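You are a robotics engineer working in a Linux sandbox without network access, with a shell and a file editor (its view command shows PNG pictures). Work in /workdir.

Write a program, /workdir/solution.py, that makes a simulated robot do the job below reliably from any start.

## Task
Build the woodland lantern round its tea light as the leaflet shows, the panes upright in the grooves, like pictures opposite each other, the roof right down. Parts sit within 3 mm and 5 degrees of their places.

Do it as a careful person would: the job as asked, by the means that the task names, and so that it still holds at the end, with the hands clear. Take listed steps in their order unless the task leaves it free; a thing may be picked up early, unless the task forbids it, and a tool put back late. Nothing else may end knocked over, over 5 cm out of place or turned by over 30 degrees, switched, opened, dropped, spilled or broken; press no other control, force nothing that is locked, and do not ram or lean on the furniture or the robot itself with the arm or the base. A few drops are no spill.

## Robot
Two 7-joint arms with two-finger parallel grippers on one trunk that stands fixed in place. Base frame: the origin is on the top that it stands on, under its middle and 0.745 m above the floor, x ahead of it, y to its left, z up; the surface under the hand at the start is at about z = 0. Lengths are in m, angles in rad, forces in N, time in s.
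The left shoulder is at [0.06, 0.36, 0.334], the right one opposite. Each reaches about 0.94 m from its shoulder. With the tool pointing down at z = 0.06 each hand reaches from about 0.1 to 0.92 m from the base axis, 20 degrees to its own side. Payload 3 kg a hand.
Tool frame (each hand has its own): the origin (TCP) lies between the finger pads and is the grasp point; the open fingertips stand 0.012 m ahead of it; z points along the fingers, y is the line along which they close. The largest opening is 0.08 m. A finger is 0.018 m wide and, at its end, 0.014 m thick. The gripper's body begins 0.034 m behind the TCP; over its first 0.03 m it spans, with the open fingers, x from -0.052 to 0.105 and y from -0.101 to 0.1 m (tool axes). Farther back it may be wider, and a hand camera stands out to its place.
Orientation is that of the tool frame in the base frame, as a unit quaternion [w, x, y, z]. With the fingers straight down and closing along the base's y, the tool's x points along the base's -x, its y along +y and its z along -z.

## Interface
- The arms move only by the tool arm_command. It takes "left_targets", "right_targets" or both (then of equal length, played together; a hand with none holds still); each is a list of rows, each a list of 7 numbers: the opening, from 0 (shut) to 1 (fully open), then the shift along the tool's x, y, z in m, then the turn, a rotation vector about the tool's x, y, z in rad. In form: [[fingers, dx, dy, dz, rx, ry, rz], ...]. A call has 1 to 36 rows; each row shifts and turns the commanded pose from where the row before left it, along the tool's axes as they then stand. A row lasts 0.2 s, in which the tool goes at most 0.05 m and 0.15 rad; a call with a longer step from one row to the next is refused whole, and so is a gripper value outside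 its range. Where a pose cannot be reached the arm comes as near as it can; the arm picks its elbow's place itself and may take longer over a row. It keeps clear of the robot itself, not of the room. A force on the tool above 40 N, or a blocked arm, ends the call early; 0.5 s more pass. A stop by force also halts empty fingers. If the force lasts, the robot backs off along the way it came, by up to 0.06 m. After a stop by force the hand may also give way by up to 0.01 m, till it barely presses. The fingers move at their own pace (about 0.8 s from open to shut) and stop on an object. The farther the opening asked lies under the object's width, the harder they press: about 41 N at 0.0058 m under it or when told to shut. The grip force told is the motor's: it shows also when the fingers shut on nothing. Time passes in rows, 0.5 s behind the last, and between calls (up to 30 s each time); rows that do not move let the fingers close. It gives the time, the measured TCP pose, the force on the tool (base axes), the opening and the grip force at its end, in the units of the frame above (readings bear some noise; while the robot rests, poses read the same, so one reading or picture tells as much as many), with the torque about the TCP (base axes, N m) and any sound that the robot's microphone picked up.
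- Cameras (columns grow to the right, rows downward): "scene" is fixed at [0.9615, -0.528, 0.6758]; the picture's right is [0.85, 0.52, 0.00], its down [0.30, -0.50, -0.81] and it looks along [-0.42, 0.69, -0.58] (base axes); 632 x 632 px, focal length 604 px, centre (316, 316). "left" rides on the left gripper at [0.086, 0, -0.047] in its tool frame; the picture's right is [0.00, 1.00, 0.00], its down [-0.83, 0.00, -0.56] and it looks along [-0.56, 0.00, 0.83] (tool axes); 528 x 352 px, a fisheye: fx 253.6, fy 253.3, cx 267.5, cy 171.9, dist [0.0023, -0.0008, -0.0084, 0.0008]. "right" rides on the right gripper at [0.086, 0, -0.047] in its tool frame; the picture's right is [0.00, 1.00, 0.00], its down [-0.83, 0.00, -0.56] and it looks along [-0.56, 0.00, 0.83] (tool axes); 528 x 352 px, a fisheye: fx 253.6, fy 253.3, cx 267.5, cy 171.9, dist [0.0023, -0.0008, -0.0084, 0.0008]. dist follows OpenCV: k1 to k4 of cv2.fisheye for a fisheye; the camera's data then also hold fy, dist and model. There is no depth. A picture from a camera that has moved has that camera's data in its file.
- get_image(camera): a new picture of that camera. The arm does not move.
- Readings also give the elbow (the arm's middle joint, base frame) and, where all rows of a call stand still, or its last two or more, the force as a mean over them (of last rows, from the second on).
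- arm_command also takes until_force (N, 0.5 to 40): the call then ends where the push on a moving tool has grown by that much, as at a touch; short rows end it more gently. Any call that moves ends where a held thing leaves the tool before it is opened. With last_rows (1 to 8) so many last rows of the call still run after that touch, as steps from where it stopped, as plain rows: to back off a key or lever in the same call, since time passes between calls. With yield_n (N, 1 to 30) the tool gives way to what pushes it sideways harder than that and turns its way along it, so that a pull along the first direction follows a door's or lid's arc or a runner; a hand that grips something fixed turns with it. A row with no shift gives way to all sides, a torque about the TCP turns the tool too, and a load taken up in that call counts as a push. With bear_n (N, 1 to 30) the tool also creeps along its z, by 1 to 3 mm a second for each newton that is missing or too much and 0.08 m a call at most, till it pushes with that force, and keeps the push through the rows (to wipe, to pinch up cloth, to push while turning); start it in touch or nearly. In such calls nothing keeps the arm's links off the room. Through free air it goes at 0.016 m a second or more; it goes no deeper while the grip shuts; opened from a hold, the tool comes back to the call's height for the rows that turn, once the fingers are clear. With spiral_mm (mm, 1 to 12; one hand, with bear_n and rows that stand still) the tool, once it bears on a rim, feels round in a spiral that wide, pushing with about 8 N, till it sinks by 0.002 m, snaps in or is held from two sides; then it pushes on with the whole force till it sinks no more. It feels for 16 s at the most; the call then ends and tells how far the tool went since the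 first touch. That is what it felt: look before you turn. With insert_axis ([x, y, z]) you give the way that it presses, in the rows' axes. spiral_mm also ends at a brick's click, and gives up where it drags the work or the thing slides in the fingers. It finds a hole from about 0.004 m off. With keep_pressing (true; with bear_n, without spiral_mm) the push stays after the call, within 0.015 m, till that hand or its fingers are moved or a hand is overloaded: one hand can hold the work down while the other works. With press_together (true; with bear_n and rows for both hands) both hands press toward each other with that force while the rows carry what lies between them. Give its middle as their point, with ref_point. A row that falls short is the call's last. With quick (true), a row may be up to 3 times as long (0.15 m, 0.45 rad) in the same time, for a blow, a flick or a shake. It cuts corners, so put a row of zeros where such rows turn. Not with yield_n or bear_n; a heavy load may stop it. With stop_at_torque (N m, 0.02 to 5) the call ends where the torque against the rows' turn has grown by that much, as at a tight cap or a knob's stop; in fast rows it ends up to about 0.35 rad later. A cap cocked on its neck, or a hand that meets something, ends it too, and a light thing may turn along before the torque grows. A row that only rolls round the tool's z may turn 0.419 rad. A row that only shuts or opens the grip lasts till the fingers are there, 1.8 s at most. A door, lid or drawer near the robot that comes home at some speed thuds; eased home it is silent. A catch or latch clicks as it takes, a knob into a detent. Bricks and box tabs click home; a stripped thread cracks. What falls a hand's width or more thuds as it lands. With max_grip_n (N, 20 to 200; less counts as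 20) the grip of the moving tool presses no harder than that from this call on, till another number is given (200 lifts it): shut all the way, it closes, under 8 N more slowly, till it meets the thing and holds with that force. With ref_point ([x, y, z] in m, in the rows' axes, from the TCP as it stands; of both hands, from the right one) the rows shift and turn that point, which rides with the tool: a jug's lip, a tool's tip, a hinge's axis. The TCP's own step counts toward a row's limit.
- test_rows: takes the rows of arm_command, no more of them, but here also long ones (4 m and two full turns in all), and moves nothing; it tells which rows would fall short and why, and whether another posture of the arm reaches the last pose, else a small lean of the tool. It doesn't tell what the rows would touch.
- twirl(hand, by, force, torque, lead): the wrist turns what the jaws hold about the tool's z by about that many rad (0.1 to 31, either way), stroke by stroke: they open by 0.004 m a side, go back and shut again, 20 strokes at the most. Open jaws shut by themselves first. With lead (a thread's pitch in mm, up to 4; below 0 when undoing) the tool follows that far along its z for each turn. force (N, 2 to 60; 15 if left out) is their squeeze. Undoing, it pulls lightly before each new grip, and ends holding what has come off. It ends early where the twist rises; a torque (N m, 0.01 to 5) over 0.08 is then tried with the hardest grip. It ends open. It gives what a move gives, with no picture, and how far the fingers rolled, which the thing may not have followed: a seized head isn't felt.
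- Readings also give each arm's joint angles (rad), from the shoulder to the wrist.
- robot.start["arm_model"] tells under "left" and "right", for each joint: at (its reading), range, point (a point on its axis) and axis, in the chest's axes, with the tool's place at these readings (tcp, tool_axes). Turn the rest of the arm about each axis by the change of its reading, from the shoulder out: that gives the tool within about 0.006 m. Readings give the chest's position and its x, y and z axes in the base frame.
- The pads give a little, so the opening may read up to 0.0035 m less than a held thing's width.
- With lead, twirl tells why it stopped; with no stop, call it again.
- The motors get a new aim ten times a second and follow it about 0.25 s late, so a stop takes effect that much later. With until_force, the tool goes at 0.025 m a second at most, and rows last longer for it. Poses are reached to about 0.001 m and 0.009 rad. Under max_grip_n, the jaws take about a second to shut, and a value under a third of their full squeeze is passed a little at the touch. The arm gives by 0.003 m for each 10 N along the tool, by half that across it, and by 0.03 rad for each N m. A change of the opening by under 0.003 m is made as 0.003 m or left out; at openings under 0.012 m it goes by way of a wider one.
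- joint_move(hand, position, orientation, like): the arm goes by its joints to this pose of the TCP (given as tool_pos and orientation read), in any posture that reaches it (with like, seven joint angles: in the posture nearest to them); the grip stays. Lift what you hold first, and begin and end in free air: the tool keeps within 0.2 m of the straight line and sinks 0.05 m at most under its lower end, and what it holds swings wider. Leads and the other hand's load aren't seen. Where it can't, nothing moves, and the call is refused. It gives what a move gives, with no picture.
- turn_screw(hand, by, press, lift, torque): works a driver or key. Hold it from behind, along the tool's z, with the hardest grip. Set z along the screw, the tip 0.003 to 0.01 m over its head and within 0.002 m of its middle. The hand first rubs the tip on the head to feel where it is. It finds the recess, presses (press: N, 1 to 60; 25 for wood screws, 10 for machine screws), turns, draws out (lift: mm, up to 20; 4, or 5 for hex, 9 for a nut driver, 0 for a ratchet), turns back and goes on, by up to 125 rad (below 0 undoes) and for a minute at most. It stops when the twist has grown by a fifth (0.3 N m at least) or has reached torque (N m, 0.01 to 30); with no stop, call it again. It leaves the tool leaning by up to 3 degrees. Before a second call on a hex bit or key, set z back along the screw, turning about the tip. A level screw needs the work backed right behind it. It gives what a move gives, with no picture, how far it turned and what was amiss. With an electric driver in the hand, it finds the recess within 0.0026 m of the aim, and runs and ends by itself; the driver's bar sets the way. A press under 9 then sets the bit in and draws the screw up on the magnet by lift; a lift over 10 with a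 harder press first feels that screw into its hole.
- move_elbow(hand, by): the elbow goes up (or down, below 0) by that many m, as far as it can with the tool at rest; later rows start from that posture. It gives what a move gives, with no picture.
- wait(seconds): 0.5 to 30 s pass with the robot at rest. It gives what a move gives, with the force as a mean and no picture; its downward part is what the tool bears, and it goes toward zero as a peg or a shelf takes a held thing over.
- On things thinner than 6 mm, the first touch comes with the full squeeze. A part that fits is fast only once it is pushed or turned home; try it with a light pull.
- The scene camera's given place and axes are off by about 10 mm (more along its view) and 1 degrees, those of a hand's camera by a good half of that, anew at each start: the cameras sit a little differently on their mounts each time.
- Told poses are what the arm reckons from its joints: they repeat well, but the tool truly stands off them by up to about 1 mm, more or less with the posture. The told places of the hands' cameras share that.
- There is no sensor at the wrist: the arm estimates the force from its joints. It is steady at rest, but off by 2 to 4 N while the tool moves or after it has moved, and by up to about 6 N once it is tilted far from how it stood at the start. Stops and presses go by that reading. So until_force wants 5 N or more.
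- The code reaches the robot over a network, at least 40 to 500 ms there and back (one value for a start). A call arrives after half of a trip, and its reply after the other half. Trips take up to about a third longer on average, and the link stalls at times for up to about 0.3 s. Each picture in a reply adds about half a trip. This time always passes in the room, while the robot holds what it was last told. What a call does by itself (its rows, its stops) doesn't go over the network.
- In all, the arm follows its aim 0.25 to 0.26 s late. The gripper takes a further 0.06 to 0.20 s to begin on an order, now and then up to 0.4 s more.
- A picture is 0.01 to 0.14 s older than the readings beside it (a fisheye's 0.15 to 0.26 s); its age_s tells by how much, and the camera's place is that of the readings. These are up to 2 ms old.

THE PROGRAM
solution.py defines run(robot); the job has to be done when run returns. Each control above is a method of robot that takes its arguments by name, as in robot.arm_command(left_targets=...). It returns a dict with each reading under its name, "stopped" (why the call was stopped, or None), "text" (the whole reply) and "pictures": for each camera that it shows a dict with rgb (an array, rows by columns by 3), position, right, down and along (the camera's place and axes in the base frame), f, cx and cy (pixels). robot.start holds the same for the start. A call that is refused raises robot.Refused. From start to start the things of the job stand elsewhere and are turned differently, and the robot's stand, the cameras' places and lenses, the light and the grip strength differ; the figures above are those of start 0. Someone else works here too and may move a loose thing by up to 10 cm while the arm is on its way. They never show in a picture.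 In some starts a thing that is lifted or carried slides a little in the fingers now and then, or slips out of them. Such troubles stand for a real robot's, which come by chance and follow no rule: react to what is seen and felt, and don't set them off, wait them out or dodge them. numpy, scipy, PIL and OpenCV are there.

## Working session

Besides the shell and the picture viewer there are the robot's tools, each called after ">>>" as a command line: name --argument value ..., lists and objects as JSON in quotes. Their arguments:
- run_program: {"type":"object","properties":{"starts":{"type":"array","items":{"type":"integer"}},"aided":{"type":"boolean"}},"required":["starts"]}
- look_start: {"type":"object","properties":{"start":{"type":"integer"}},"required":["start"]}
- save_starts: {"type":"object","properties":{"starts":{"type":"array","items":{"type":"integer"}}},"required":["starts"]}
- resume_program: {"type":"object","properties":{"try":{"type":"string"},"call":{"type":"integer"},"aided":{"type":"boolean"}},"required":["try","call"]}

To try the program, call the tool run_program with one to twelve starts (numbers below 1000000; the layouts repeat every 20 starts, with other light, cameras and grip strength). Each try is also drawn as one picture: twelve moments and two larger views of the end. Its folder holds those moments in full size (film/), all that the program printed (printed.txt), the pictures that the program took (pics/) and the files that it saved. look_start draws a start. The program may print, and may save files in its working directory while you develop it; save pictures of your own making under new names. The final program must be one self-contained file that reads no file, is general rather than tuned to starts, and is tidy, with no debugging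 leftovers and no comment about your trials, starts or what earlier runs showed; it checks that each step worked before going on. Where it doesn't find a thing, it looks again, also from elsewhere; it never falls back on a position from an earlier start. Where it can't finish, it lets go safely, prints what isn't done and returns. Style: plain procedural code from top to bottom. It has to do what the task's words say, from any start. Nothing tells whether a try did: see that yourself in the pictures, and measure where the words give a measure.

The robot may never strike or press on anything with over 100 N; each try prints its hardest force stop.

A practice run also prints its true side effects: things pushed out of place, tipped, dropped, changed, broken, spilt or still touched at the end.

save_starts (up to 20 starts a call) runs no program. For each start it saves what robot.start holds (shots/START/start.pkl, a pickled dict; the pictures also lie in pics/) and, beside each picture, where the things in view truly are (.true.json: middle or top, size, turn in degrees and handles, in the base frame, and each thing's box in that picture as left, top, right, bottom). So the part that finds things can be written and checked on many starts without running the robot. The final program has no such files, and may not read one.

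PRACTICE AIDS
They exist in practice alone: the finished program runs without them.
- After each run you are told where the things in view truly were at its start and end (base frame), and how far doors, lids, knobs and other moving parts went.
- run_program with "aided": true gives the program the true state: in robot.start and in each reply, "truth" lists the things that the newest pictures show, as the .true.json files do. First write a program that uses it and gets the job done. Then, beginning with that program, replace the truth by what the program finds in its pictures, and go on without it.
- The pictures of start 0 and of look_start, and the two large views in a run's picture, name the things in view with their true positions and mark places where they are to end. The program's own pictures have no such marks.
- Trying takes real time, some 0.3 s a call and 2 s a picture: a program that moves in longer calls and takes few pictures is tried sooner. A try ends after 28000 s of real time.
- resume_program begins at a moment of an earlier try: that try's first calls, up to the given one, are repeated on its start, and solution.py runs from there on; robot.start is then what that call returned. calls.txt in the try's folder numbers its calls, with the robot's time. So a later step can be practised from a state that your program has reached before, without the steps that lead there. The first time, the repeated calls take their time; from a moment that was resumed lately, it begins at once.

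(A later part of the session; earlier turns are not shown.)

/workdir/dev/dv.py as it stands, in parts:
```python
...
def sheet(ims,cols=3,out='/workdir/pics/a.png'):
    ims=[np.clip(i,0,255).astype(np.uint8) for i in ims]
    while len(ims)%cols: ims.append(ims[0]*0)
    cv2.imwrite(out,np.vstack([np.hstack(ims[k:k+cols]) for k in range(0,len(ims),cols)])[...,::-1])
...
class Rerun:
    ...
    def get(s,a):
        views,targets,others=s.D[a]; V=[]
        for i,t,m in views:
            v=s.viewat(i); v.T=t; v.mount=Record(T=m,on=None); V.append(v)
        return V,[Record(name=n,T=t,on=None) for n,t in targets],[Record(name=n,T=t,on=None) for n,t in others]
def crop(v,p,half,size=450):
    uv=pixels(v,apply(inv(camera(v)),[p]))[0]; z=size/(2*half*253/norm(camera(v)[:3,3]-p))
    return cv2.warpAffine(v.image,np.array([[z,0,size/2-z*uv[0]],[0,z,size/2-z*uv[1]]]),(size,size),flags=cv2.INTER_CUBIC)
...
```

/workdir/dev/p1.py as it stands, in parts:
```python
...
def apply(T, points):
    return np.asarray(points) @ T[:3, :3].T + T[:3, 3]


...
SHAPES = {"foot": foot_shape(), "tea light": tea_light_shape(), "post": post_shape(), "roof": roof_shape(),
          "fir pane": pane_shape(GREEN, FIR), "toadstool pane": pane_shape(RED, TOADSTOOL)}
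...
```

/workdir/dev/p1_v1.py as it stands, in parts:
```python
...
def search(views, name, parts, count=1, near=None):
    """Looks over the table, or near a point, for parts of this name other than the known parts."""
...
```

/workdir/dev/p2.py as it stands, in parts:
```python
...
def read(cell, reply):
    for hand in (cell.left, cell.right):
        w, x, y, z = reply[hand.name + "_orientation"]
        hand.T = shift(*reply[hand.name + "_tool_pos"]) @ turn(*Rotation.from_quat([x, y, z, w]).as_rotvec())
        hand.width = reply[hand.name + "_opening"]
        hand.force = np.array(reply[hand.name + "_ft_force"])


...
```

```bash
        if len(matched) < 60 or matched.mean() > (0.25 if part.on else 0.45):
            continue
        if part is cell.foot:
            for foot in search_standing(views, "foot", [other for other in cell.parts[1:] if other.on is None]):
                part.T = nearest_side(foot.T, part.T)
        else:
            forget(cell, part)
    take_stock(cell, views, 0.75)


def forget(cell, part):
    cell.parts = [other for other in cell.parts if other is not part]


# ---------------------------------------------------------------- taking hold

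def grip(x, z, angle, width, opening, squeeze=200, feel=0.0, about=0.0, roll=0.0):
    """A way to hold a part: the tool's pose in the part's frame, and what the jaws read there.

    The jaws open as wide as opening on the way in and out, and go up to feel deeper if nothing is in their way.
    """
    return Record(T=turn(z=about) @ shift(x, 0, z) @ turn(y=angle) @ turn(z=roll),
                  width=width, opening=opening, squeeze=squeeze, feel=feel)


# A part is set in with its first grip, from above; the others are for picking it up when it has fallen.
PANE_GRIPS = ([grip(0, 0.066, np.pi, 0.003, 0.022)]
              + [grip(x, 0.014, 0, 0.003, 0.018, roll=roll) for x in (-0.02, 0, 0.02) for roll in (0, np.pi)]
              + [grip(-0.022, z, QUARTER, 0.003, 0.018) for z in (0.014, 0.028)]
              + [grip(-0.012, z, QUARTER, 0.072, 0.08, 20, 0.006, QUARTER) for z in (0.012, 0.022, 0.032)])
GRIPS = {"tea light": [grip(0, 0.021, np.pi, 0.0365, 0.058, 20)],
         "post": [grip(0, 0.084, np.pi, 0.016, 0.028)]
         + [grip(-0.008, z, QUARTER + lean, 0.016, 0.028, feel=0.005)
            for z in (0.015, 0.03, 0.045) for lean in (-0.6, -0.3, 0, 0.3)],
         "roof": [grip(0, 0.047, np.pi, 0.021, 0.044), grip(0, -0.008, 0, 0.009, 0.024, feel=0.004)],
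         "fir pane": PANE_GRIPS, "toadstool pane": PANE_GRIPS}
GRIPS["roof"][1].T = shift(y=0.0535) @ GRIPS["roof"][1].T
TURNS = {"tea light": 24, "post": 4, "roof": 4, "fir pane": 2, "toadstool pane": 2}


def ways_round(part, T):
    """The poses in which the part looks as it does at T, the same way up."""
    return [T @ turn(z=2 * np.pi * k / TURNS[part.name]) for k in range(TURNS[part.name])]


def choose_grip(cell, hand, part):
    """The grip that leaves the hand most room and suits it best, or None if there is no room at all."""
    lowest = apply(part.T, SHAPES[part.name].corners)[:, 2].min()
    around = surroundings(cell, part, min(lowest, BOARD) - 0.005)
    poses = ways_round(part, part.T)
    if part.name == "post":
        poses += ways_round(part, part.T @ shift(z=0.1) @ turn(x=np.pi))
    options = []
    for k, way in enumerate(GRIPS[part.name]):
        upright = [T for T in poses if (T @ way.T)[2, 2] < -0.6]
        body = hand_bulk(way.opening) if upright else None
        for T in upright:
            room = min(gap(body, backed(T @ way.T, length), around) for length in (0, 0.025, 0.05))
            merit = min(room, 0.008) / 0.002 - awkwardness(hand, T @ way.T) / (2 if k else 1) - (3 if k else 0)
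            options.append((room > -0.002, merit, room, T, way))
    if not options:
        return None
    roomy, _, room, part.T, way = max(options, key=lambda option: option[:2])
    note("  choose", [w is way for w in GRIPS[part.name]].index(True), round(room * 1e3, 1), bearing(hand, part.T @ way.T)[3:])
    return way if roomy else None


def check_hold(hand, part):
    if hand.width < part.grip.width - 0.0025:
        raise Trouble("it slipped from the fingers")


def take(cell, hand, part, way):
    """From a little way off: looks closely, goes in and shuts the jaws on the part."""
    view = look(cell, hand)
    fit([view], [part], cell.parts, [(part, part.T, part.loose)], (6, 4, 3, 2, 1.5))
    note("  look", round(support([view], part, cell.parts), 2), world(part)[:3, 3] * 1e3, draw=([view], [part], cell.parts))
    if support([view], part, cell.parts) < 0.4:
        raise Trouble("it is not where it was seen")
    grasp = world(part) @ way.T
    move(cell, hand, [backed(grasp, 0.035)])
    if move(cell, hand, [backed(grasp, way.feel / 2)], until_force=10):
        raise Trouble("the fingers met something on their way")
    if way.feel:
        met = move(cell, hand, [backed(grasp, -way.feel)], pace=0.001, until_force=5)
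        note("  feel", bool(met), offset(grasp, hand.T) * 1e3, hand.force)
    move(cell, hand, [hand.aim], 0, max_grip_n=way.squeeze)
    note("  grip", hand.width, offset(grasp, hand.T) * 1e3, hand.force)
    if abs(hand.width - way.width) > 0.002:
        raise Trouble("the grip missed it")
    x, _, z = offset(hand.T, grasp)[:3]
    part.T, part.on, part.grip = shift(x, 0, z) @ inv(way.T), hand, way


def pick(cell, hand, part, way):
    part.rest = part.T
    travel(cell, hand, backed(part.T @ way.T, 0.05), way.opening)
    take(cell, hand, part, way)
    move(cell, hand, [backed(hand.aim, 0.02)], pace=0.01)
    check_hold(hand, part)


def let_go(cell, hand, way, length):
    move(cell, hand, [hand.aim], min(0.08, way.width + 0.014))
    move_freely(cell, hand, [backed(hand.aim, length)], pace=0.02)


def follow_slide(cell, views, part, gripped, loose):
    """Tries whether the pictures fit clearly better if the part has slid or swivelled between the fingers."""
    swivels = [turn(y=angle) @ gripped for angle in np.arange(-0.6, 0.61, 0.025)]
    slides = [shift(x, 0, z) for x in np.arange(-0.012, 0.013, 0.002) for z in np.arange(-0.012, 0.034, 0.002)]
    poses = (np.array(slides)[:, None] @ np.array(swivels)).reshape(-1, 4, 4)
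    fit(views, [part], cell.parts, [(part, part.T, loose)], (5, 4, 3, 2))
    tracked, before = part.T, matches(views, part, cell.parts)
    part.T = inv(part.on.T) @ best_poses(views, SHAPES[part.name], part.on.T @ poses)[0]
    fit(views, [part], cell.parts, [(part, part.T, loose)], (4, 3, 2))
    after = matches(views, part, cell.parts)
    gain = after.sum() - (~after).sum() - before.sum() + (~before).sum()
    if norm(offset(tracked, part.T) * (1, 1, 1, 0.03, 0.03, 0.03)) > 0.001:
        note("  slide?", gain, f"{before.sum()}/{len(before)} {after.sum()}/{len(after)}", offset(tracked, part.T) * 1e3)
    if gain < 20 or after.mean() < 0.55:
        part.T = tracked


def hand_over(cell, giver, part):
    """Passes a part that had fallen to the other hand, which takes it by its top."""
    taker, way = partner(cell, giver), GRIPS[part.name][0]
    giving, taking = hand_bulk(part.grip.opening), hand_bulk(way.opening)
    spot = cell.foot.T[:3, 3] + (0.12, 0, 0.19)
    across = unit(part.grip.T[:3, 2] - way.T[:3, 2])
    facing = turn(*Rotation.align_vectors([(0, -giver.side, 0)], [across])[0].as_rotvec())
    options = []
    for roll in np.arange(24) * np.pi / 12:
        tool = shift(*spot) @ turn(y=roll) @ facing @ shift(*-SHAPES[part.name].middle) @ inv(part.T)
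        for T in ways_round(part, part.T):
            room = gap(taking, T @ way.T, giving)
            merit = min(room, 0.012) / 0.001 - awkwardness(giver, tool) - awkwardness(taker, tool @ T @ way.T)
            options.append((merit, tool, T))
    _, tool, part.T = max(options, key=lambda option: option[0])
    note("  pass", gap(taking, part.T @ way.T, giving), bearing(giver, tool)[3:], bearing(taker, tool @ part.T @ way.T)[3:])
    travel(cell, taker, backed(tool @ part.T @ way.T, 0.13), way.opening)
    travel(cell, giver, tool)
    check_hold(giver, part)
    move_freely(cell, taker, [backed(world(part) @ way.T, 0.07)])
    views = [look(cell, giver), look(cell, taker)]
    follow_slide(cell, views, part, part.T, FALLEN)
    note("  seen", [round(support([v], part, cell.parts), 2) for v in views], gap(taking, part.T @ way.T, giving), draw=(views, [part], cell.parts))
    if gap(taking, part.T @ way.T, giving) < 0.002:
        raise Trouble("there is no room for the other hand on it")
    move_freely(cell, taker, [backed(world(part) @ way.T, 0.05)])
    given = part.grip
    take(cell, taker, part, way)
    let_go(cell, giver, given, 0.06)
    part.rest = level(shift(*spot))
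    return taker


def put_back(cell, hand, part):
    """Sets a held part down where it came from."""
    travel(cell, hand, raised(part.rest @ inv(part.T), 0.03))
    lower(cell, hand, 0.035, 8)


# ---------------------------------------------------------------- building

FINGERTIP = 0.012

# top: height of the face to press on; straddle: the jaws' opening for that;
# lead: how far above its seat it meets the lantern; slack: how near its line it has to be there
PANE = Record(top=0.082, straddle=0, lead=0.086, slack=0.0006)
FITTING = {"tea light": Record(top=0.019, straddle=0.018, lead=0.007, slack=0.0008),
           "post": Record(top=0.1, straddle=0, lead=0.014, slack=0.0006),
           "roof": Record(top=0.054, straddle=0, lead=0.007, slack=0.001),
           "fir pane": PANE, "toadstool pane": PANE}

# the leaflet's steps, with each part's seat in the foot's frame
STEPS = ([("tea light", shift(z=0.013))]
         + [("post", shift(x, y, 0.006)) for x in (-0.04, 0.04) for y in (-0.04, 0.04)]
         + [("fir pane", shift(x, 0, 0.02) @ turn(z=QUARTER)) for x in (-0.04, 0.04)]
         + [("toadstool pane", shift(0, y, 0.02)) for y in (-0.04, 0.04)]
         + [("roof", shift(z=0.099))])


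def gauge(cell, hand, part):
    """Measures the foot, its posts and the part with both cameras, in the working arm's reckoning."""
    foot, watcher = cell.foot, partner(cell, hand)
    own, side = views = [look(cell, hand), look(cell, watcher)]
    posts = [post for post in cell.parts if post.name == "post" and post.on is foot and post is not part]
    free = [(foot, level(foot.T), spread(3, 3, 0.7, 2, 2, 20)), (side, side.told, spread(1.5, 1.5, 1.5, 3, 3, 3))]
    free += [(post, post.seat, spread(0.4, 0.4, 0.2, 15, 15, 20)) for post in posts]
    fit(views, [foot] + posts, cell.parts, free, (5, 4, 3))
    if support(views, foot, cell.parts) < 0.5:
        note("  foot lost", draw=(views, [foot, part] + posts, cell.parts))
        raise Trouble("the foot is not where it was")
    loose = spread(2, 0.7, 3, 6, 40, 6) if part.on is hand else spread(0.4, 0.4, 0.4, 8, 8, 15)
    if part.on is hand:
        follow_slide(cell, views, part, inv(part.grip.T), loose)
    fit(views, [foot, part] + posts, cell.parts, free + [(part, part.T, loose)], (2, 1.5, 1.5))
    shares = [support([view], p, cell.parts) for p in (foot, part) for view in views]
    note("  gauge", np.round(shares, 2), "seat", offset(foot.T @ part.seat, world(part)) * 1e3,
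         *(["hand", offset(inv(part.grip.T), part.T) * 1e3] if part.on is hand else []),
         draw=(views, [foot, part] + posts, cell.parts))
    return np.mean([support([view], part, cell.parts) for view in views])


def gauge_held(cell, hand, part):
    check_hold(hand, part)
    if gauge(cell, hand, part) < 0.45:
        raise Trouble("it is not seen in the hand")


def mouth(cell, part):
    """Where the part has to be when it meets the lantern; panes and roof go by the posts' tops."""
    T = raised(level(cell.foot.T) @ part.seat, FITTING[part.name].lead + cell.foot.T[2, 3] - BOARD)
    tops = [apply(inv(T) @ world(post), (0, 0, 0.1)) for post in cell.parts
            if post.name == "post" and post.on is cell.foot and part.seat[2, 3] > 0.015]
    tops = np.array([top[:2] for top in tops if norm(top[:2]) < 0.07])
    if len(tops):
        square = np.round(tops / 0.04) * 0.04
        twist = (square[:, 0] * tops[:, 1] - square[:, 1] * tops[:, 0]).sum() / (square ** 2).sum()
        T = T @ shift(*tops.mean(axis=0)) @ turn(z=twist)
    return T


def entry(cell, part):
    """How far the part's lower corners are off their line, and how far the last of them is in."""
    corners = SHAPES[part.name].corners
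    corners = corners[corners[:, 2] == 0]
    errors = apply(inv(mouth(cell, part)) @ world(part), corners) - corners
    sideways = abs(errors.mean(axis=0))[:2] if part.name == "tea light" else abs(errors[:, :2]).max(axis=0)
    if part.name.endswith("pane"):
        sideways[0] /= 2        # its cut corners guide it along its width
    return sideways.max(), -errors[:, 2].max()


def line_up(cell, hand, part):
    """Brings the part just over its mouth, looking and correcting till it is on its line.

    The arm sticks in tiny moves, so each correction comes down anew from above.
    """
    for attempt in range(5):
        goal = raised(mouth(cell, part), 0.004) @ inv(part.T)
        if attempt:
            goal = goal @ inv(hand.T) @ hand.aim
        move(cell, hand, [raised(goal, 0.008), raised(goal, 0.008), goal], until_force=8)
        gauge_held(cell, hand, part)
        note("  line", np.array(entry(cell, part)) * 1e3)
        if entry(cell, part)[0] < FITTING[part.name].slack:
            return


def height_over_seat(cell, part):
    return offset(cell.foot.T @ part.seat, world(part))[2]


def enter(cell, hand, part):
    """Tries the first few millimetres, and tells whether the part really went in."""
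    lower(cell, hand, height_over_seat(cell, part) - FITTING[part.name].lead + 0.007, 8)
    gauge_held(cell, hand, part)
    sideways, depth = entry(cell, part)
    note("  enter", sideways * 1e3, depth * 1e3)
    return depth > 0.003 and sideways < 0.003


def set_in(cell, hand, part, seat):
    part.seat = min(ways_round(part, seat), key=lambda T: awkwardness(hand, cell.foot.T @ T @ part.grip.T))
    travel(cell, hand, raised(mouth(cell, part), 0.028) @ inv(part.T))
    for _ in range(5):
        gauge_held(cell, hand, part)
        line_up(cell, hand, part)
        if enter(cell, hand, part):
            break
        move(cell, hand, [raised(hand.aim, 0.014)], pace=0.01)
    else:
        raise Trouble("it does not go in")
    for force in (8, 12, 16, 20):
        lower(cell, hand, height_over_seat(cell, part) + 0.002, force)
        if height_over_seat(cell, part) < 0.002:
            break
    part.T, part.on = part.seat, cell.foot
    let_go(cell, hand, part.grip, 0.04)


def press_home(cell, hand, part):
    """Presses on the part with the fingertips; where they come to rest shows whether it is right down."""
    how = FITTING[part.name]
    touch = cell.foot.T @ part.seat @ shift(z=how.top + FINGERTIP) @ turn(y=np.pi)
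    move(cell, hand, [hand.aim], how.straddle)
    move(cell, hand, [raised(touch, 0.022)])
    for force in (7, 14, 20):
        met = lower(cell, hand, hand.aim[2, 3] - touch[2, 3] + 0.007, force) or hand.force[2] > 6
        proud = hand.T[2, 3] - touch[2, 3]
        if proud < 0.0015:
            break
    note("  press", met and True, round(proud * 1e3, 1))
    move_freely(cell, hand, [raised(touch, 0.04)], pace=0.02)
    if not met or not -0.003 < proud < 0.002:
        raise Trouble("it is not right down")


def check_seated(cell, hand, part):
    """Looks at the part from across the lantern."""
    aside = -1.25 * part.seat[:3, 3] if part.name.endswith("pane") else part.seat[:3, 3]
    goal = hand.aim.copy()
    goal[:2, 3] = apply(cell.foot.T, aside)[:2]
    travel(cell, hand, raised(goal, 0.01), 0.06)
    if gauge(cell, hand, part) < 0.35:
        raise Trouble("it is not seen in its place")


def fetch(cell, name):
    """Picks up the nearest part of this name that can be gripped; tells which hand holds it in the end."""
    spare = [part for part in cell.parts if part.name == name and part.on is None]
    for part in sorted(spare, key=lambda part: norm(part.T[:2, 3] - cell.foot.T[:2, 3])):
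        aside = apply(part.T, SHAPES[name].middle)[1] - cell.foot.T[1, 3]
        hand = cell.left if aside > 0 else cell.right
        note(name, hand.name)
        way = choose_grip(cell, hand, part)
        if way:
            cell.current, other = part, partner(cell, hand)
            stand_by(cell, other, (watching_pose if part.loose is STANDING and abs(aside) > 0.1 else resting_pose)(cell, other))
            pick(cell, hand, part, way)
            return hand if way is GRIPS[name][0] else hand_over(cell, hand, part)
    raise Trouble("there is no room to grip it" if spare else "it was not found")


def build_in(cell, name, seat):
    hand = fetch(cell, name)
    part, watcher = load(cell, hand), partner(cell, hand)
    stand_by(cell, watcher, watching_pose(cell, watcher))
    set_in(cell, hand, part, seat)
    press_home(cell, hand, part)
    check_seated(cell, hand, part)


def clear_hands(cell):
    """Sets down what is still held, opens both hands and draws them back; the part in work counts as lost."""
    part, cell.current = cell.current, None
    for hand in sorted((cell.left, cell.right), key=lambda hand: load(cell, hand) is not None):
        if load(cell, hand) and hand.width > part.grip.width - 0.0025:
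            put_back(cell, hand, part)
        if load(cell, hand):
            forget(cell, part)
        move(cell, hand, [hand.aim], min(0.08, hand.width + 0.014))
        move(cell, hand, [backed(hand.aim, 0.03)], pace=0.02)
        travel(cell, hand, resting_pose(cell, hand), 0.08)
    forget(cell, part)


def steps_left(cell):
    filled = [part.seat[:3, 3] for part in cell.parts if part.on is cell.foot]
    return [(name, seat) for name, seat in STEPS if all(norm(seat[:3, 3] - place) > 0.001 for place in filled)]


def build(cell):
    """Works through the leaflet; after a setback it looks round again, each time from somewhere else."""
    nudges = 3 * [(0, 0, 0), (0.1, -0.04, 0.01), (0, -0.12, 0.04), (0, 0, 0)]
    while steps_left(cell):
        name, seat = steps_left(cell)[0]
        cell.current = None
        try:
            build_in(cell, name, seat)
        except Trouble as trouble:
            note("TROUBLE", trouble)
            if not nudges:
                raise Trouble(f"the {name}: {trouble}")
            clear_hands(cell)
            survey(cell, nudges.pop(0))


def run(robot):
    left, right = (Record(name=name, side=side, on=None, opening=0.08, gain=np.ones(3), mount=Record(T=MOUNT, on=None))
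                   for name, side in (("left", 1), ("right", -1)))
    cell = Record(robot=robot, left=left, right=right, middle=np.array([0.5, 0, BOARD]), holders=[], current=None)
    read(cell, robot.start)
    left.aim, right.aim = left.T, right.T
    find_foot(cell)
    stand_by(cell, right, resting_pose(cell, right))
    take_stock(cell, calibrate(cell, left) + calibrate(cell, right), 0)
    cell.holders = holders(cell.parts)
    build(cell)
    for hand in (left, right):
        stand_by(cell, hand, resting_pose(cell, hand))
    note("done")
EOF
sed -i 's/^from scipy.spatial import ConvexHull/from scipy.ndimage import maximum_filter1d\nfrom scipy.spatial import ConvexHull/' dev/p1.py
cat > dev/exp1.py <<'EOF'

PLAN = globals().get('PLAN', {'post': 1, 'pane': 1, 'roof': 0.3, 'tea light': 0.3})
_set_in = set_in
_state = {}
def set_in(cell, hand, part, seat):
    if 'rng' not in _state:
        rng = _state['rng'] = np.random.default_rng(int(abs(cell.robot.start['left_tool_pos'][0]) * 1e6) + int(cell.robot.start['pictures']['left']['rgb'].sum()))
        _state['at'] = {k: (rng.integers(4) if k in ('post', 'pane') else 0) if rng.random() < p else -1 for k, p in PLAN.items()}; _state['n'] = {}
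    kind = 'pane' if part.name.endswith('pane') else part.name
    n = _state['n'][kind] = _state['n'].get(kind, -1) + 1
    if n == _state['at'][kind]: DROP.append((_state['rng'].random() * 0.9, part.grip.width))
    _set_in(cell, hand, part, seat)
EOF
sh dev/mk.sh && cat dev/exp1.py >> solution.py
cat > dev/z.py <<'EOF'
exec(open('/workdir/dev/fs.py').read())
D=dataset()
for s in D:
    V,O,miss=load_(D,s); out=[]
    F=O[0].T[:3,3]; leaflet=F + (box((-0.36, -0.135), (-0.35, 0.3), (0,)) + box((-0.28,), (-0.35, 0.3), (0.26,)))
    for name,c,tilt in miss:
        t=time.time(); p=search_fallen(V,name,O,leaflet)
        out.append(f'{name[:4]} {tilt}: {p.share:.2f}/{norm(apply(p.T,SHAPES[name].middle)-c)*1e3:.0f}/{np.degrees(np.arccos(p.T[2,2])):.0f}')
    print(s,' | '.join(out),round(time.time()-t,1))
EOF
sed -i 's/^def load(D,s)/def load_(D,s)/' dev/fs.py; python3 dev/z.py
```

```text
40 post 0: 0.81/1/0 | fir  82: 0.93/1/82 | toad 104: 1.00/2/104 | roof 7: 0.66/1/7 3.4
41 tea  15: 0.74/2/15 | post 90: 0.73/2/90 | toad 90: 0.95/4/91 | fir  15: 0.74/2/12 | roof 140: 0.73/0/140 3.3
43 post 90: 0.60/0/90 | toad 89: 0.93/1/89 | fir  82: 0.42/0/82 | roof 5: 0.85/1/5 3.6
44 tea  0: 0.91/1/2 | post 0: 0.90/1/180 | fir  6: 0.78/2/5 | toad 90: 0.76/1/90 4.6
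45 tea  90: 0.79/0/93 | post 80: 0.69/1/100 | toad 90: 0.86/2/90 | fir  98: 0.89/1/98 | roof 54: 0.68/1/53 3.3
46 post 90: 0.61/2/90 | fir  6: 0.72/1/6 | toad 92: 0.96/1/92 | roof 0: 0.87/1/1 3.5
47 post 0: 0.83/2/1 | fir  164: 0.74/1/164 | toad 6: 0.61/1/7 4.1
48 tea  0: 0.85/2/4 | post 90: 0.68/2/89 | toad 0: 0.82/2/1 | fir  90: 0.83/2/90 4.1
49 post 90: 0.49/3/95 | fir  167: 0.61/1/168 | toad 5: 0.53/1/5 | fir  0: 0.61/84/168 | roof 140: 0.80/0/140 3.1
50 post 90: 0.86/1/90 | fir  90: 0.79/0/90 | toad 0: 0.96/1/0 | roof 140: 0.73/2/140 3.3
51 post 90: 0.72/2/90 | fir  87: 0.89/2/87 | toad 50: 0.89/1/50 | roof 0: 0.94/1/0 3.3
```

```bash
cd /workdir && rm -rf runs/009_* runs/010_* runs/012_* && cat > dev/st.py <<'EOF'
import sys,re,glob,numpy as np
for d in sorted(glob.glob(f'/workdir/runs/{sys.argv[1]}*')):
    L=open(d+'/log.txt').read().splitlines(); out=[]; cur=''; odd=False
    for l in L:
        m=re.match(r'\s*\d+ (tea light|post|fir pane|toadstool pane|roof) (left|right)',l)
        if m: cur=m.group(1)
        if re.search('TROUBLE|lost|fallen|stopped|off aim|  pass|  seen|  feel|Error|Trouble',l) or re.search('choose [1-9]',l): out.append(cur[:4]+':'+re.sub(r'\s+',' ',l.strip())[:110])
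        m=re.search(r'slide\? (-?\d+) (\d+)/(\d+) (\d+)/(\d+)',l)
        if m and int(m.group(1))>=20 and int(m.group(4))/int(m.group(5))>=.55: out.append(cur[:4]+':'+l.strip())
    P=[float(l.split()[-1]) for l in L if ' press ' in l] or [0]
    print(d.split('/')[-1],'DONE' if L[-1].endswith('done') else 'FAILED','lines',sum(' line ' in l for l in L),'enters',sum(' enter ' in l for l in L),'press',min(P),max(P))
    if len(sys.argv)<3 or not L[-1].endswith('done'):
        for o in out: print('  ',o)
EOF
```

```text
(no output)
```

>>> run_program --starts '[60,61,62,63]' --aided true

```text
start 60: the program ran to its end; ended at 744 s after 410 calls; force stops 0; side effects: none; picture: runs/016_start60/film.png
truly, at the start (base frame, m): electric tea light middle [0.667, 0.159, 0.028], turned 166.0 degrees; grooved post middle [0.41, 0.196, 0.059], turned 90.0 degrees; grooved post middle [0.41, 0.242, 0.059], turned 90.0 degrees; grooved post middle [0.41, 0.288, 0.059], turned 90.0 degrees; grooved post middle [0.41, 0.334, 0.059], turned 90.0 degrees; fir pane middle [0.415, -0.115, 0.05], turned 90.0 degrees; toadstool pane middle [0.415, -0.22, 0.05], turned 90.0 degrees; toadstool pane middle [0.51, -0.115, 0.05], turned 90.0 degrees; fir pane middle [0.51, -0.22, 0.05], turned 90.0 degrees; lantern roof middle [0.555, 0.374, 0.036], turned 161.0 degrees; lantern foot middle [0.49, 0.05, 0.019], turned 90.0 degrees; lantern kit board middle [0.525, 0.05, 0.012], turned 90.0 degrees
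truly, at the end (base frame, m): electric tea light middle [0.491, 0.05, 0.041], turned 175.0 degrees; grooved post middle [0.451, 0.01, 0.065], turned 180.0 degrees; grooved post middle [0.469, 0.022, 0.037], turned 45.0 degrees; grooved post middle [0.451, 0.09, 0.065], turned 180.0 degrees; grooved post middle [0.531, 0.009, 0.065], turned 90.0 degrees; fir pane middle [0.415, -0.115, 0.05], turned 90.0 degrees; toadstool pane middle [0.415, -0.22, 0.05], turned 90.0 degrees; toadstool pane middle [0.51, -0.115, 0.05], turned 90.0 degrees; fir pane middle [0.51, -0.22, 0.05], turned 90.0 degrees; lantern roof middle [0.555, 0.374, 0.036], turned 161.0 degrees; lantern foot middle [0.491, 0.05, 0.019], turned 90.0 degrees; lantern leaflet middle [0.231, 0.014, 0.133], turned 87.0 degrees; lantern kit board middle [0.525, 0.05, 0.012], turned 90.0 degrees
    raise Trouble(f"the {name}: {trouble}")
<run_path>.Trouble: the post: there is no room to grip it
 calls 410 cpu 93

start 61: the program ran to its end; ended at 787 s after 422 calls; force stops 0; side effects: none; picture: runs/016_start61/film.png
truly, at the start (base frame, m): electric tea light middle [0.61, 0.152, 0.028], turned -55.0 degrees; grooved post middle [0.41, 0.196, 0.059], turned 90.0 degrees; grooved post middle [0.41, 0.242, 0.059], turned 90.0 degrees; grooved post middle [0.41, 0.288, 0.059], turned 90.0 degrees; grooved post middle [0.41, 0.334, 0.059], turned 90.0 degrees; fir pane middle [0.415, -0.115, 0.05], turned 90.0 degrees; toadstool pane middle [0.415, -0.22, 0.05], turned 90.0 degrees; toadstool pane middle [0.51, -0.115, 0.05], turned 90.0 degrees; fir pane middle [0.51, -0.22, 0.05], turned 90.0 degrees; lantern roof middle [0.569, 0.382, 0.036], turned 71.0 degrees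; lantern foot middle [0.49, 0.05, 0.019], turned 90.0 degrees; lantern kit board middle [0.525, 0.05, 0.012], turned 90.0 degrees
truly, at the end (base frame, m): electric tea light middle [0.494, 0.049, 0.041], turned -57.0 degrees; grooved post middle [0.45, 0.01, 0.065], turned 179.0 degrees; grooved post middle [0.452, 0.09, 0.065], turned 179.0 degrees; grooved post middle [0.468, 0.054, 0.049], turned -1.0 degrees; grooved post middle [0.532, 0.008, 0.065], turned 89.0 degrees; fir pane middle [0.415, -0.115, 0.05], turned 90.0 degrees; toadstool pane middle [0.415, -0.22, 0.05], turned 90.0 degrees; toadstool pane middle [0.51, -0.115, 0.05], turned 90.0 degrees; fir pane middle [0.51, -0.22, 0.05], turned 90.0 degrees; lantern roof middle [0.569, 0.382, 0.036], turned 71.0 degrees; lantern foot middle [0.493, 0.049, 0.019], turned 89.0 degrees; lantern kit board middle [0.525, 0.05, 0.012], turned 90.0 degrees; lantern leaflet middle [0.238, 0.039, 0.133], turned 85.0 degrees
    raise Trouble(f"the {name}: {trouble}")
<run_path>.Trouble: the post: it was not found
 calls 422 cpu 167

start 62: the program ran to its end; ended at 597 s after 377 calls; force stops 0; side effects: none; picture: runs/016_start62/film.png
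truly, at the start (base frame, m): electric tea light middle [0.696, 0.191, 0.028], turned -111.0 degrees; grooved post middle [0.46, 0.196, 0.059], turned 90.0 degrees; grooved post middle [0.46, 0.242, 0.059], turned 90.0 degrees; grooved post middle [0.46, 0.288, 0.059], turned 90.0 degrees; grooved post middle [0.46, 0.334, 0.059], turned 90.0 degrees; fir pane middle [0.465, -0.115, 0.05], turned 90.0 degrees; toadstool pane middle [0.465, -0.22, 0.05], turned 90.0 degrees; toadstool pane middle [0.56, -0.115, 0.05], turned 90.0 degrees; fir pane middle [0.56, -0.22, 0.05], turned 90.0 degrees; lantern roof middle [0.631, 0.346, 0.036], turned 98.0 degrees; lantern leaflet middle [0.294, 0.081, 0.133], turned 88.0 degrees; lantern foot middle [0.54, 0.05, 0.019], turned 90.0 degrees; lantern kit board middle [0.575, 0.05, 0.012], turned 90.0 degrees
truly, at the end (base frame, m): grooved post middle [0.5, 0.009, 0.065], turned -180.0 degrees; grooved post middle [0.5, 0.09, 0.065], turned -180.0 degrees; grooved post middle [0.58, 0.01, 0.065], turned -180.0 degrees; grooved post middle [0.58, 0.09, 0.065], turned 90.0 degrees; fir pane middle [0.5, 0.049, 0.07], turned 90.0 degrees; toadstool pane middle [0.54, 0.01, 0.07], turned 0.0 degrees; fir pane middle [0.58, 0.049, 0.07], turned 90.0 degrees; lantern roof middle [0.54, 0.049, 0.135], turned 90.0 degrees; lantern leaflet middle [0.294, 0.081, 0.133], turned 88.0 degrees; lantern foot middle [0.54, 0.05, 0.019], turned 90.0 degrees; lantern kit board middle [0.575, 0.05, 0.012], turned 90.0 degrees
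374   gauge [0.92 0.98 0.81 0.5 ] seat [0. -0.2 -0.3 2.1 1.7 1.2]
376 done
 calls 376 cpu 80

start 63: the program ran to its end; ended at 909 s after 492 calls; force stops 0; side effects: none; picture: runs/016_start63/film.png
truly, at the start (base frame, m): electric tea light middle [0.578, 0.217, 0.028], turned 100.0 degrees; grooved post middle [0.36, 0.196, 0.059], turned 90.0 degrees; grooved post middle [0.36, 0.242, 0.059], turned 90.0 degrees; grooved post middle [0.36, 0.288, 0.059], turned 90.0 degrees; grooved post middle [0.36, 0.334, 0.059], turned 90.0 degrees; fir pane middle [0.365, -0.115, 0.05], turned 90.0 degrees; toadstool pane middle [0.365, -0.22, 0.05], turned 90.0 degrees; toadstool pane middle [0.46, -0.115, 0.05], turned 90.0 degrees; fir pane middle [0.46, -0.22, 0.05], turned 90.0 degrees; lantern roof middle [0.45, 0.328, 0.036], turned -77.0 degrees; lantern foot middle [0.44, 0.05, 0.019], turned 90.0 degrees; lantern kit board middle [0.475, 0.05, 0.012], turned 90.0 degrees; lantern leaflet middle [0.189, -0.027, 0.133], turned 95.0 degrees
truly, at the end (base frame, m): electric tea light middle [0.441, 0.049, 0.041], turned 101.0 degrees; grooved post middle [0.401, 0.009, 0.065], turned -179.0 degrees; grooved post middle [0.4, 0.089, 0.065], turned -180.0 degrees; grooved post middle [0.481, 0.01, 0.065], turned -179.0 degrees; grooved post middle [0.48, 0.09, 0.065], turned 91.0 degrees; fir pane middle [0.4, 0.049, 0.07], turned 90.0 degrees; toadstool pane middle [0.365, -0.22, 0.05], turned 90.0 degrees; toadstool pane middle [0.46, -0.115, 0.05], turned 90.0 degrees; fir pane middle [0.514, -0.115, 0.011], turned 1.0 degrees; lantern roof middle [0.45, 0.328, 0.036], turned -77.0 degrees; lantern foot middle [0.441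, 0.049, 0.019], turned 91.0 degrees; lantern kit board middle [0.475, 0.05, 0.012], turned 90.0 degrees; lantern leaflet middle [0.189, -0.027, 0.133], turned 95.0 degrees
    raise Trouble(f"the {name}: {trouble}")
<run_path>.Trouble: the fir pane: there is no room to grip it
 calls 491 cpu 99
```

```bash
cd /workdir && python3 dev/st.py 016 | awk 'length>0' | grep -v "choose.*-[0-9]\+\.[0-9] \[" | cut -c1-130 | awk '/^0/{n=0} {if(n++<14) print}'; cat > dev/endv.py <<'EOF'
exec(open('/workdir/dev/dv.py').read())
ims=[]
for run in sys.argv[1:]:
    X=Rerun(run); L=open(f'/workdir/runs/{run}/log.txt').read().splitlines()
    a=[int(l.split()[0]) for l in L if ' fallen ' in l][-1]; V,T,O=X.get(a)
    c=apply(T[0].T,SHAPES[T[0].name].middle)
    ims+=[crop(v,c,.12,300) for v in V[:3]]
sheet(ims,6)
EOF
python3 dev/endv.py 016_start60 016_start61 016_start62 016_start63
```

```text
016_start60 FAILED lines 11 enters 4 press -0.1 0.3
   post:95 stopped injected drop
   post:95 TROUBLE injected drop
   post:117 fallen post 0.44 [298.8 44.4 79.8] tilt 154
   post:168 TROUBLE there is no room to grip it
   post:190 fallen post 0.33 [418.7 299. 19.4] tilt 91
   post:190 TROUBLE it was not found
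   post:212 fallen post 0.45 [492.6 3.9 38.1] tilt 89
   post:212 TROUBLE there is no room to grip it
   post:234 TROUBLE there is no room to grip it
   post:256 TROUBLE there is no room to grip it
   post:278 TROUBLE there is no room to grip it
   post:300 TROUBLE there is no room to grip it
   post:322 TROUBLE there is no room to grip it
016_start61 FAILED lines 15 enters 4 press -1.1 -0.6
   post:123 stopped injected drop
   post:123 TROUBLE injected drop
   post:145 fallen post 0.39 [302.9 59.8 61. ] tilt 159
   post:180 TROUBLE it was not found
   post:202 fallen post 0.31 [398.7 247.2 11.3] tilt 89
   post:202 TROUBLE it was not found
   post:224 fallen post 0.4 [401.8 231.9 21.7] tilt 90
   post:224 TROUBLE it was not found
   post:246 fallen post 0.35 [401.4 229.5 12.3] tilt 90
   post:246 TROUBLE it was not found
   post:268 fallen post 0.36 [401.7 232.6 20.8] tilt 90
   post:268 TROUBLE it was not found
   post:290 fallen post 0.35 [417.1 299.5 19.1] tilt 89
016_start62 DONE lines 15 enters 10 press -0.1 0.6
   post:92 stopped injected drop
   post:92 TROUBLE injected drop
   toad:285 stopped injected drop
   toad:285 TROUBLE injected drop
   toad:307 fallen toadstool pane 0.94 [527.7 -146.8 16.6] tilt 83
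   toad:307 choose 10 6.3 [-0.01 -0.13 -0.41]
   toad:312 feel False [1.1 1. 3. 13.7 2.5 3.6] [-1.3 -2.1 3.5]
   toad:314 pass 0.00404050358400234 [0.8 -0. 1.6] [-0.79 -0. 0. ]
   toad:319 seen [np.float64(0.86), np.float64(0.9)] 0.00211800621725438
016_start63 FAILED lines 16 enters 6 press -1.5 -0.1
   post:123 stopped injected drop
   post:123 TROUBLE injected drop
   post:145 fallen post 0.62 [431.6 232.9 16.7] tilt 89
   post:145 choose 2 3.4 [0. 0.3 -3.3]
   post:150 feel False [0.8 -0. 3.9 -5.9 1.9 3.2] [-0.3 0.5 1.8]
   post:152 pass 0.023863534738812715 [-0.9 0.1 -1.5] [0.94 0.08 -0.06]
   post:157 seen [np.float64(0.38), np.float64(0.93)] 0.02490841829372117
   fir :249 stopped injected drop
   fir :249 TROUBLE injected drop
   fir :271 fallen fir pane 0.95 [514.1 -115.9 10. ] tilt 90
   fir :271 TROUBLE there is no room to grip it
   fir :293 TROUBLE there is no room to grip it
   fir :315 TROUBLE there is no room to grip it
```

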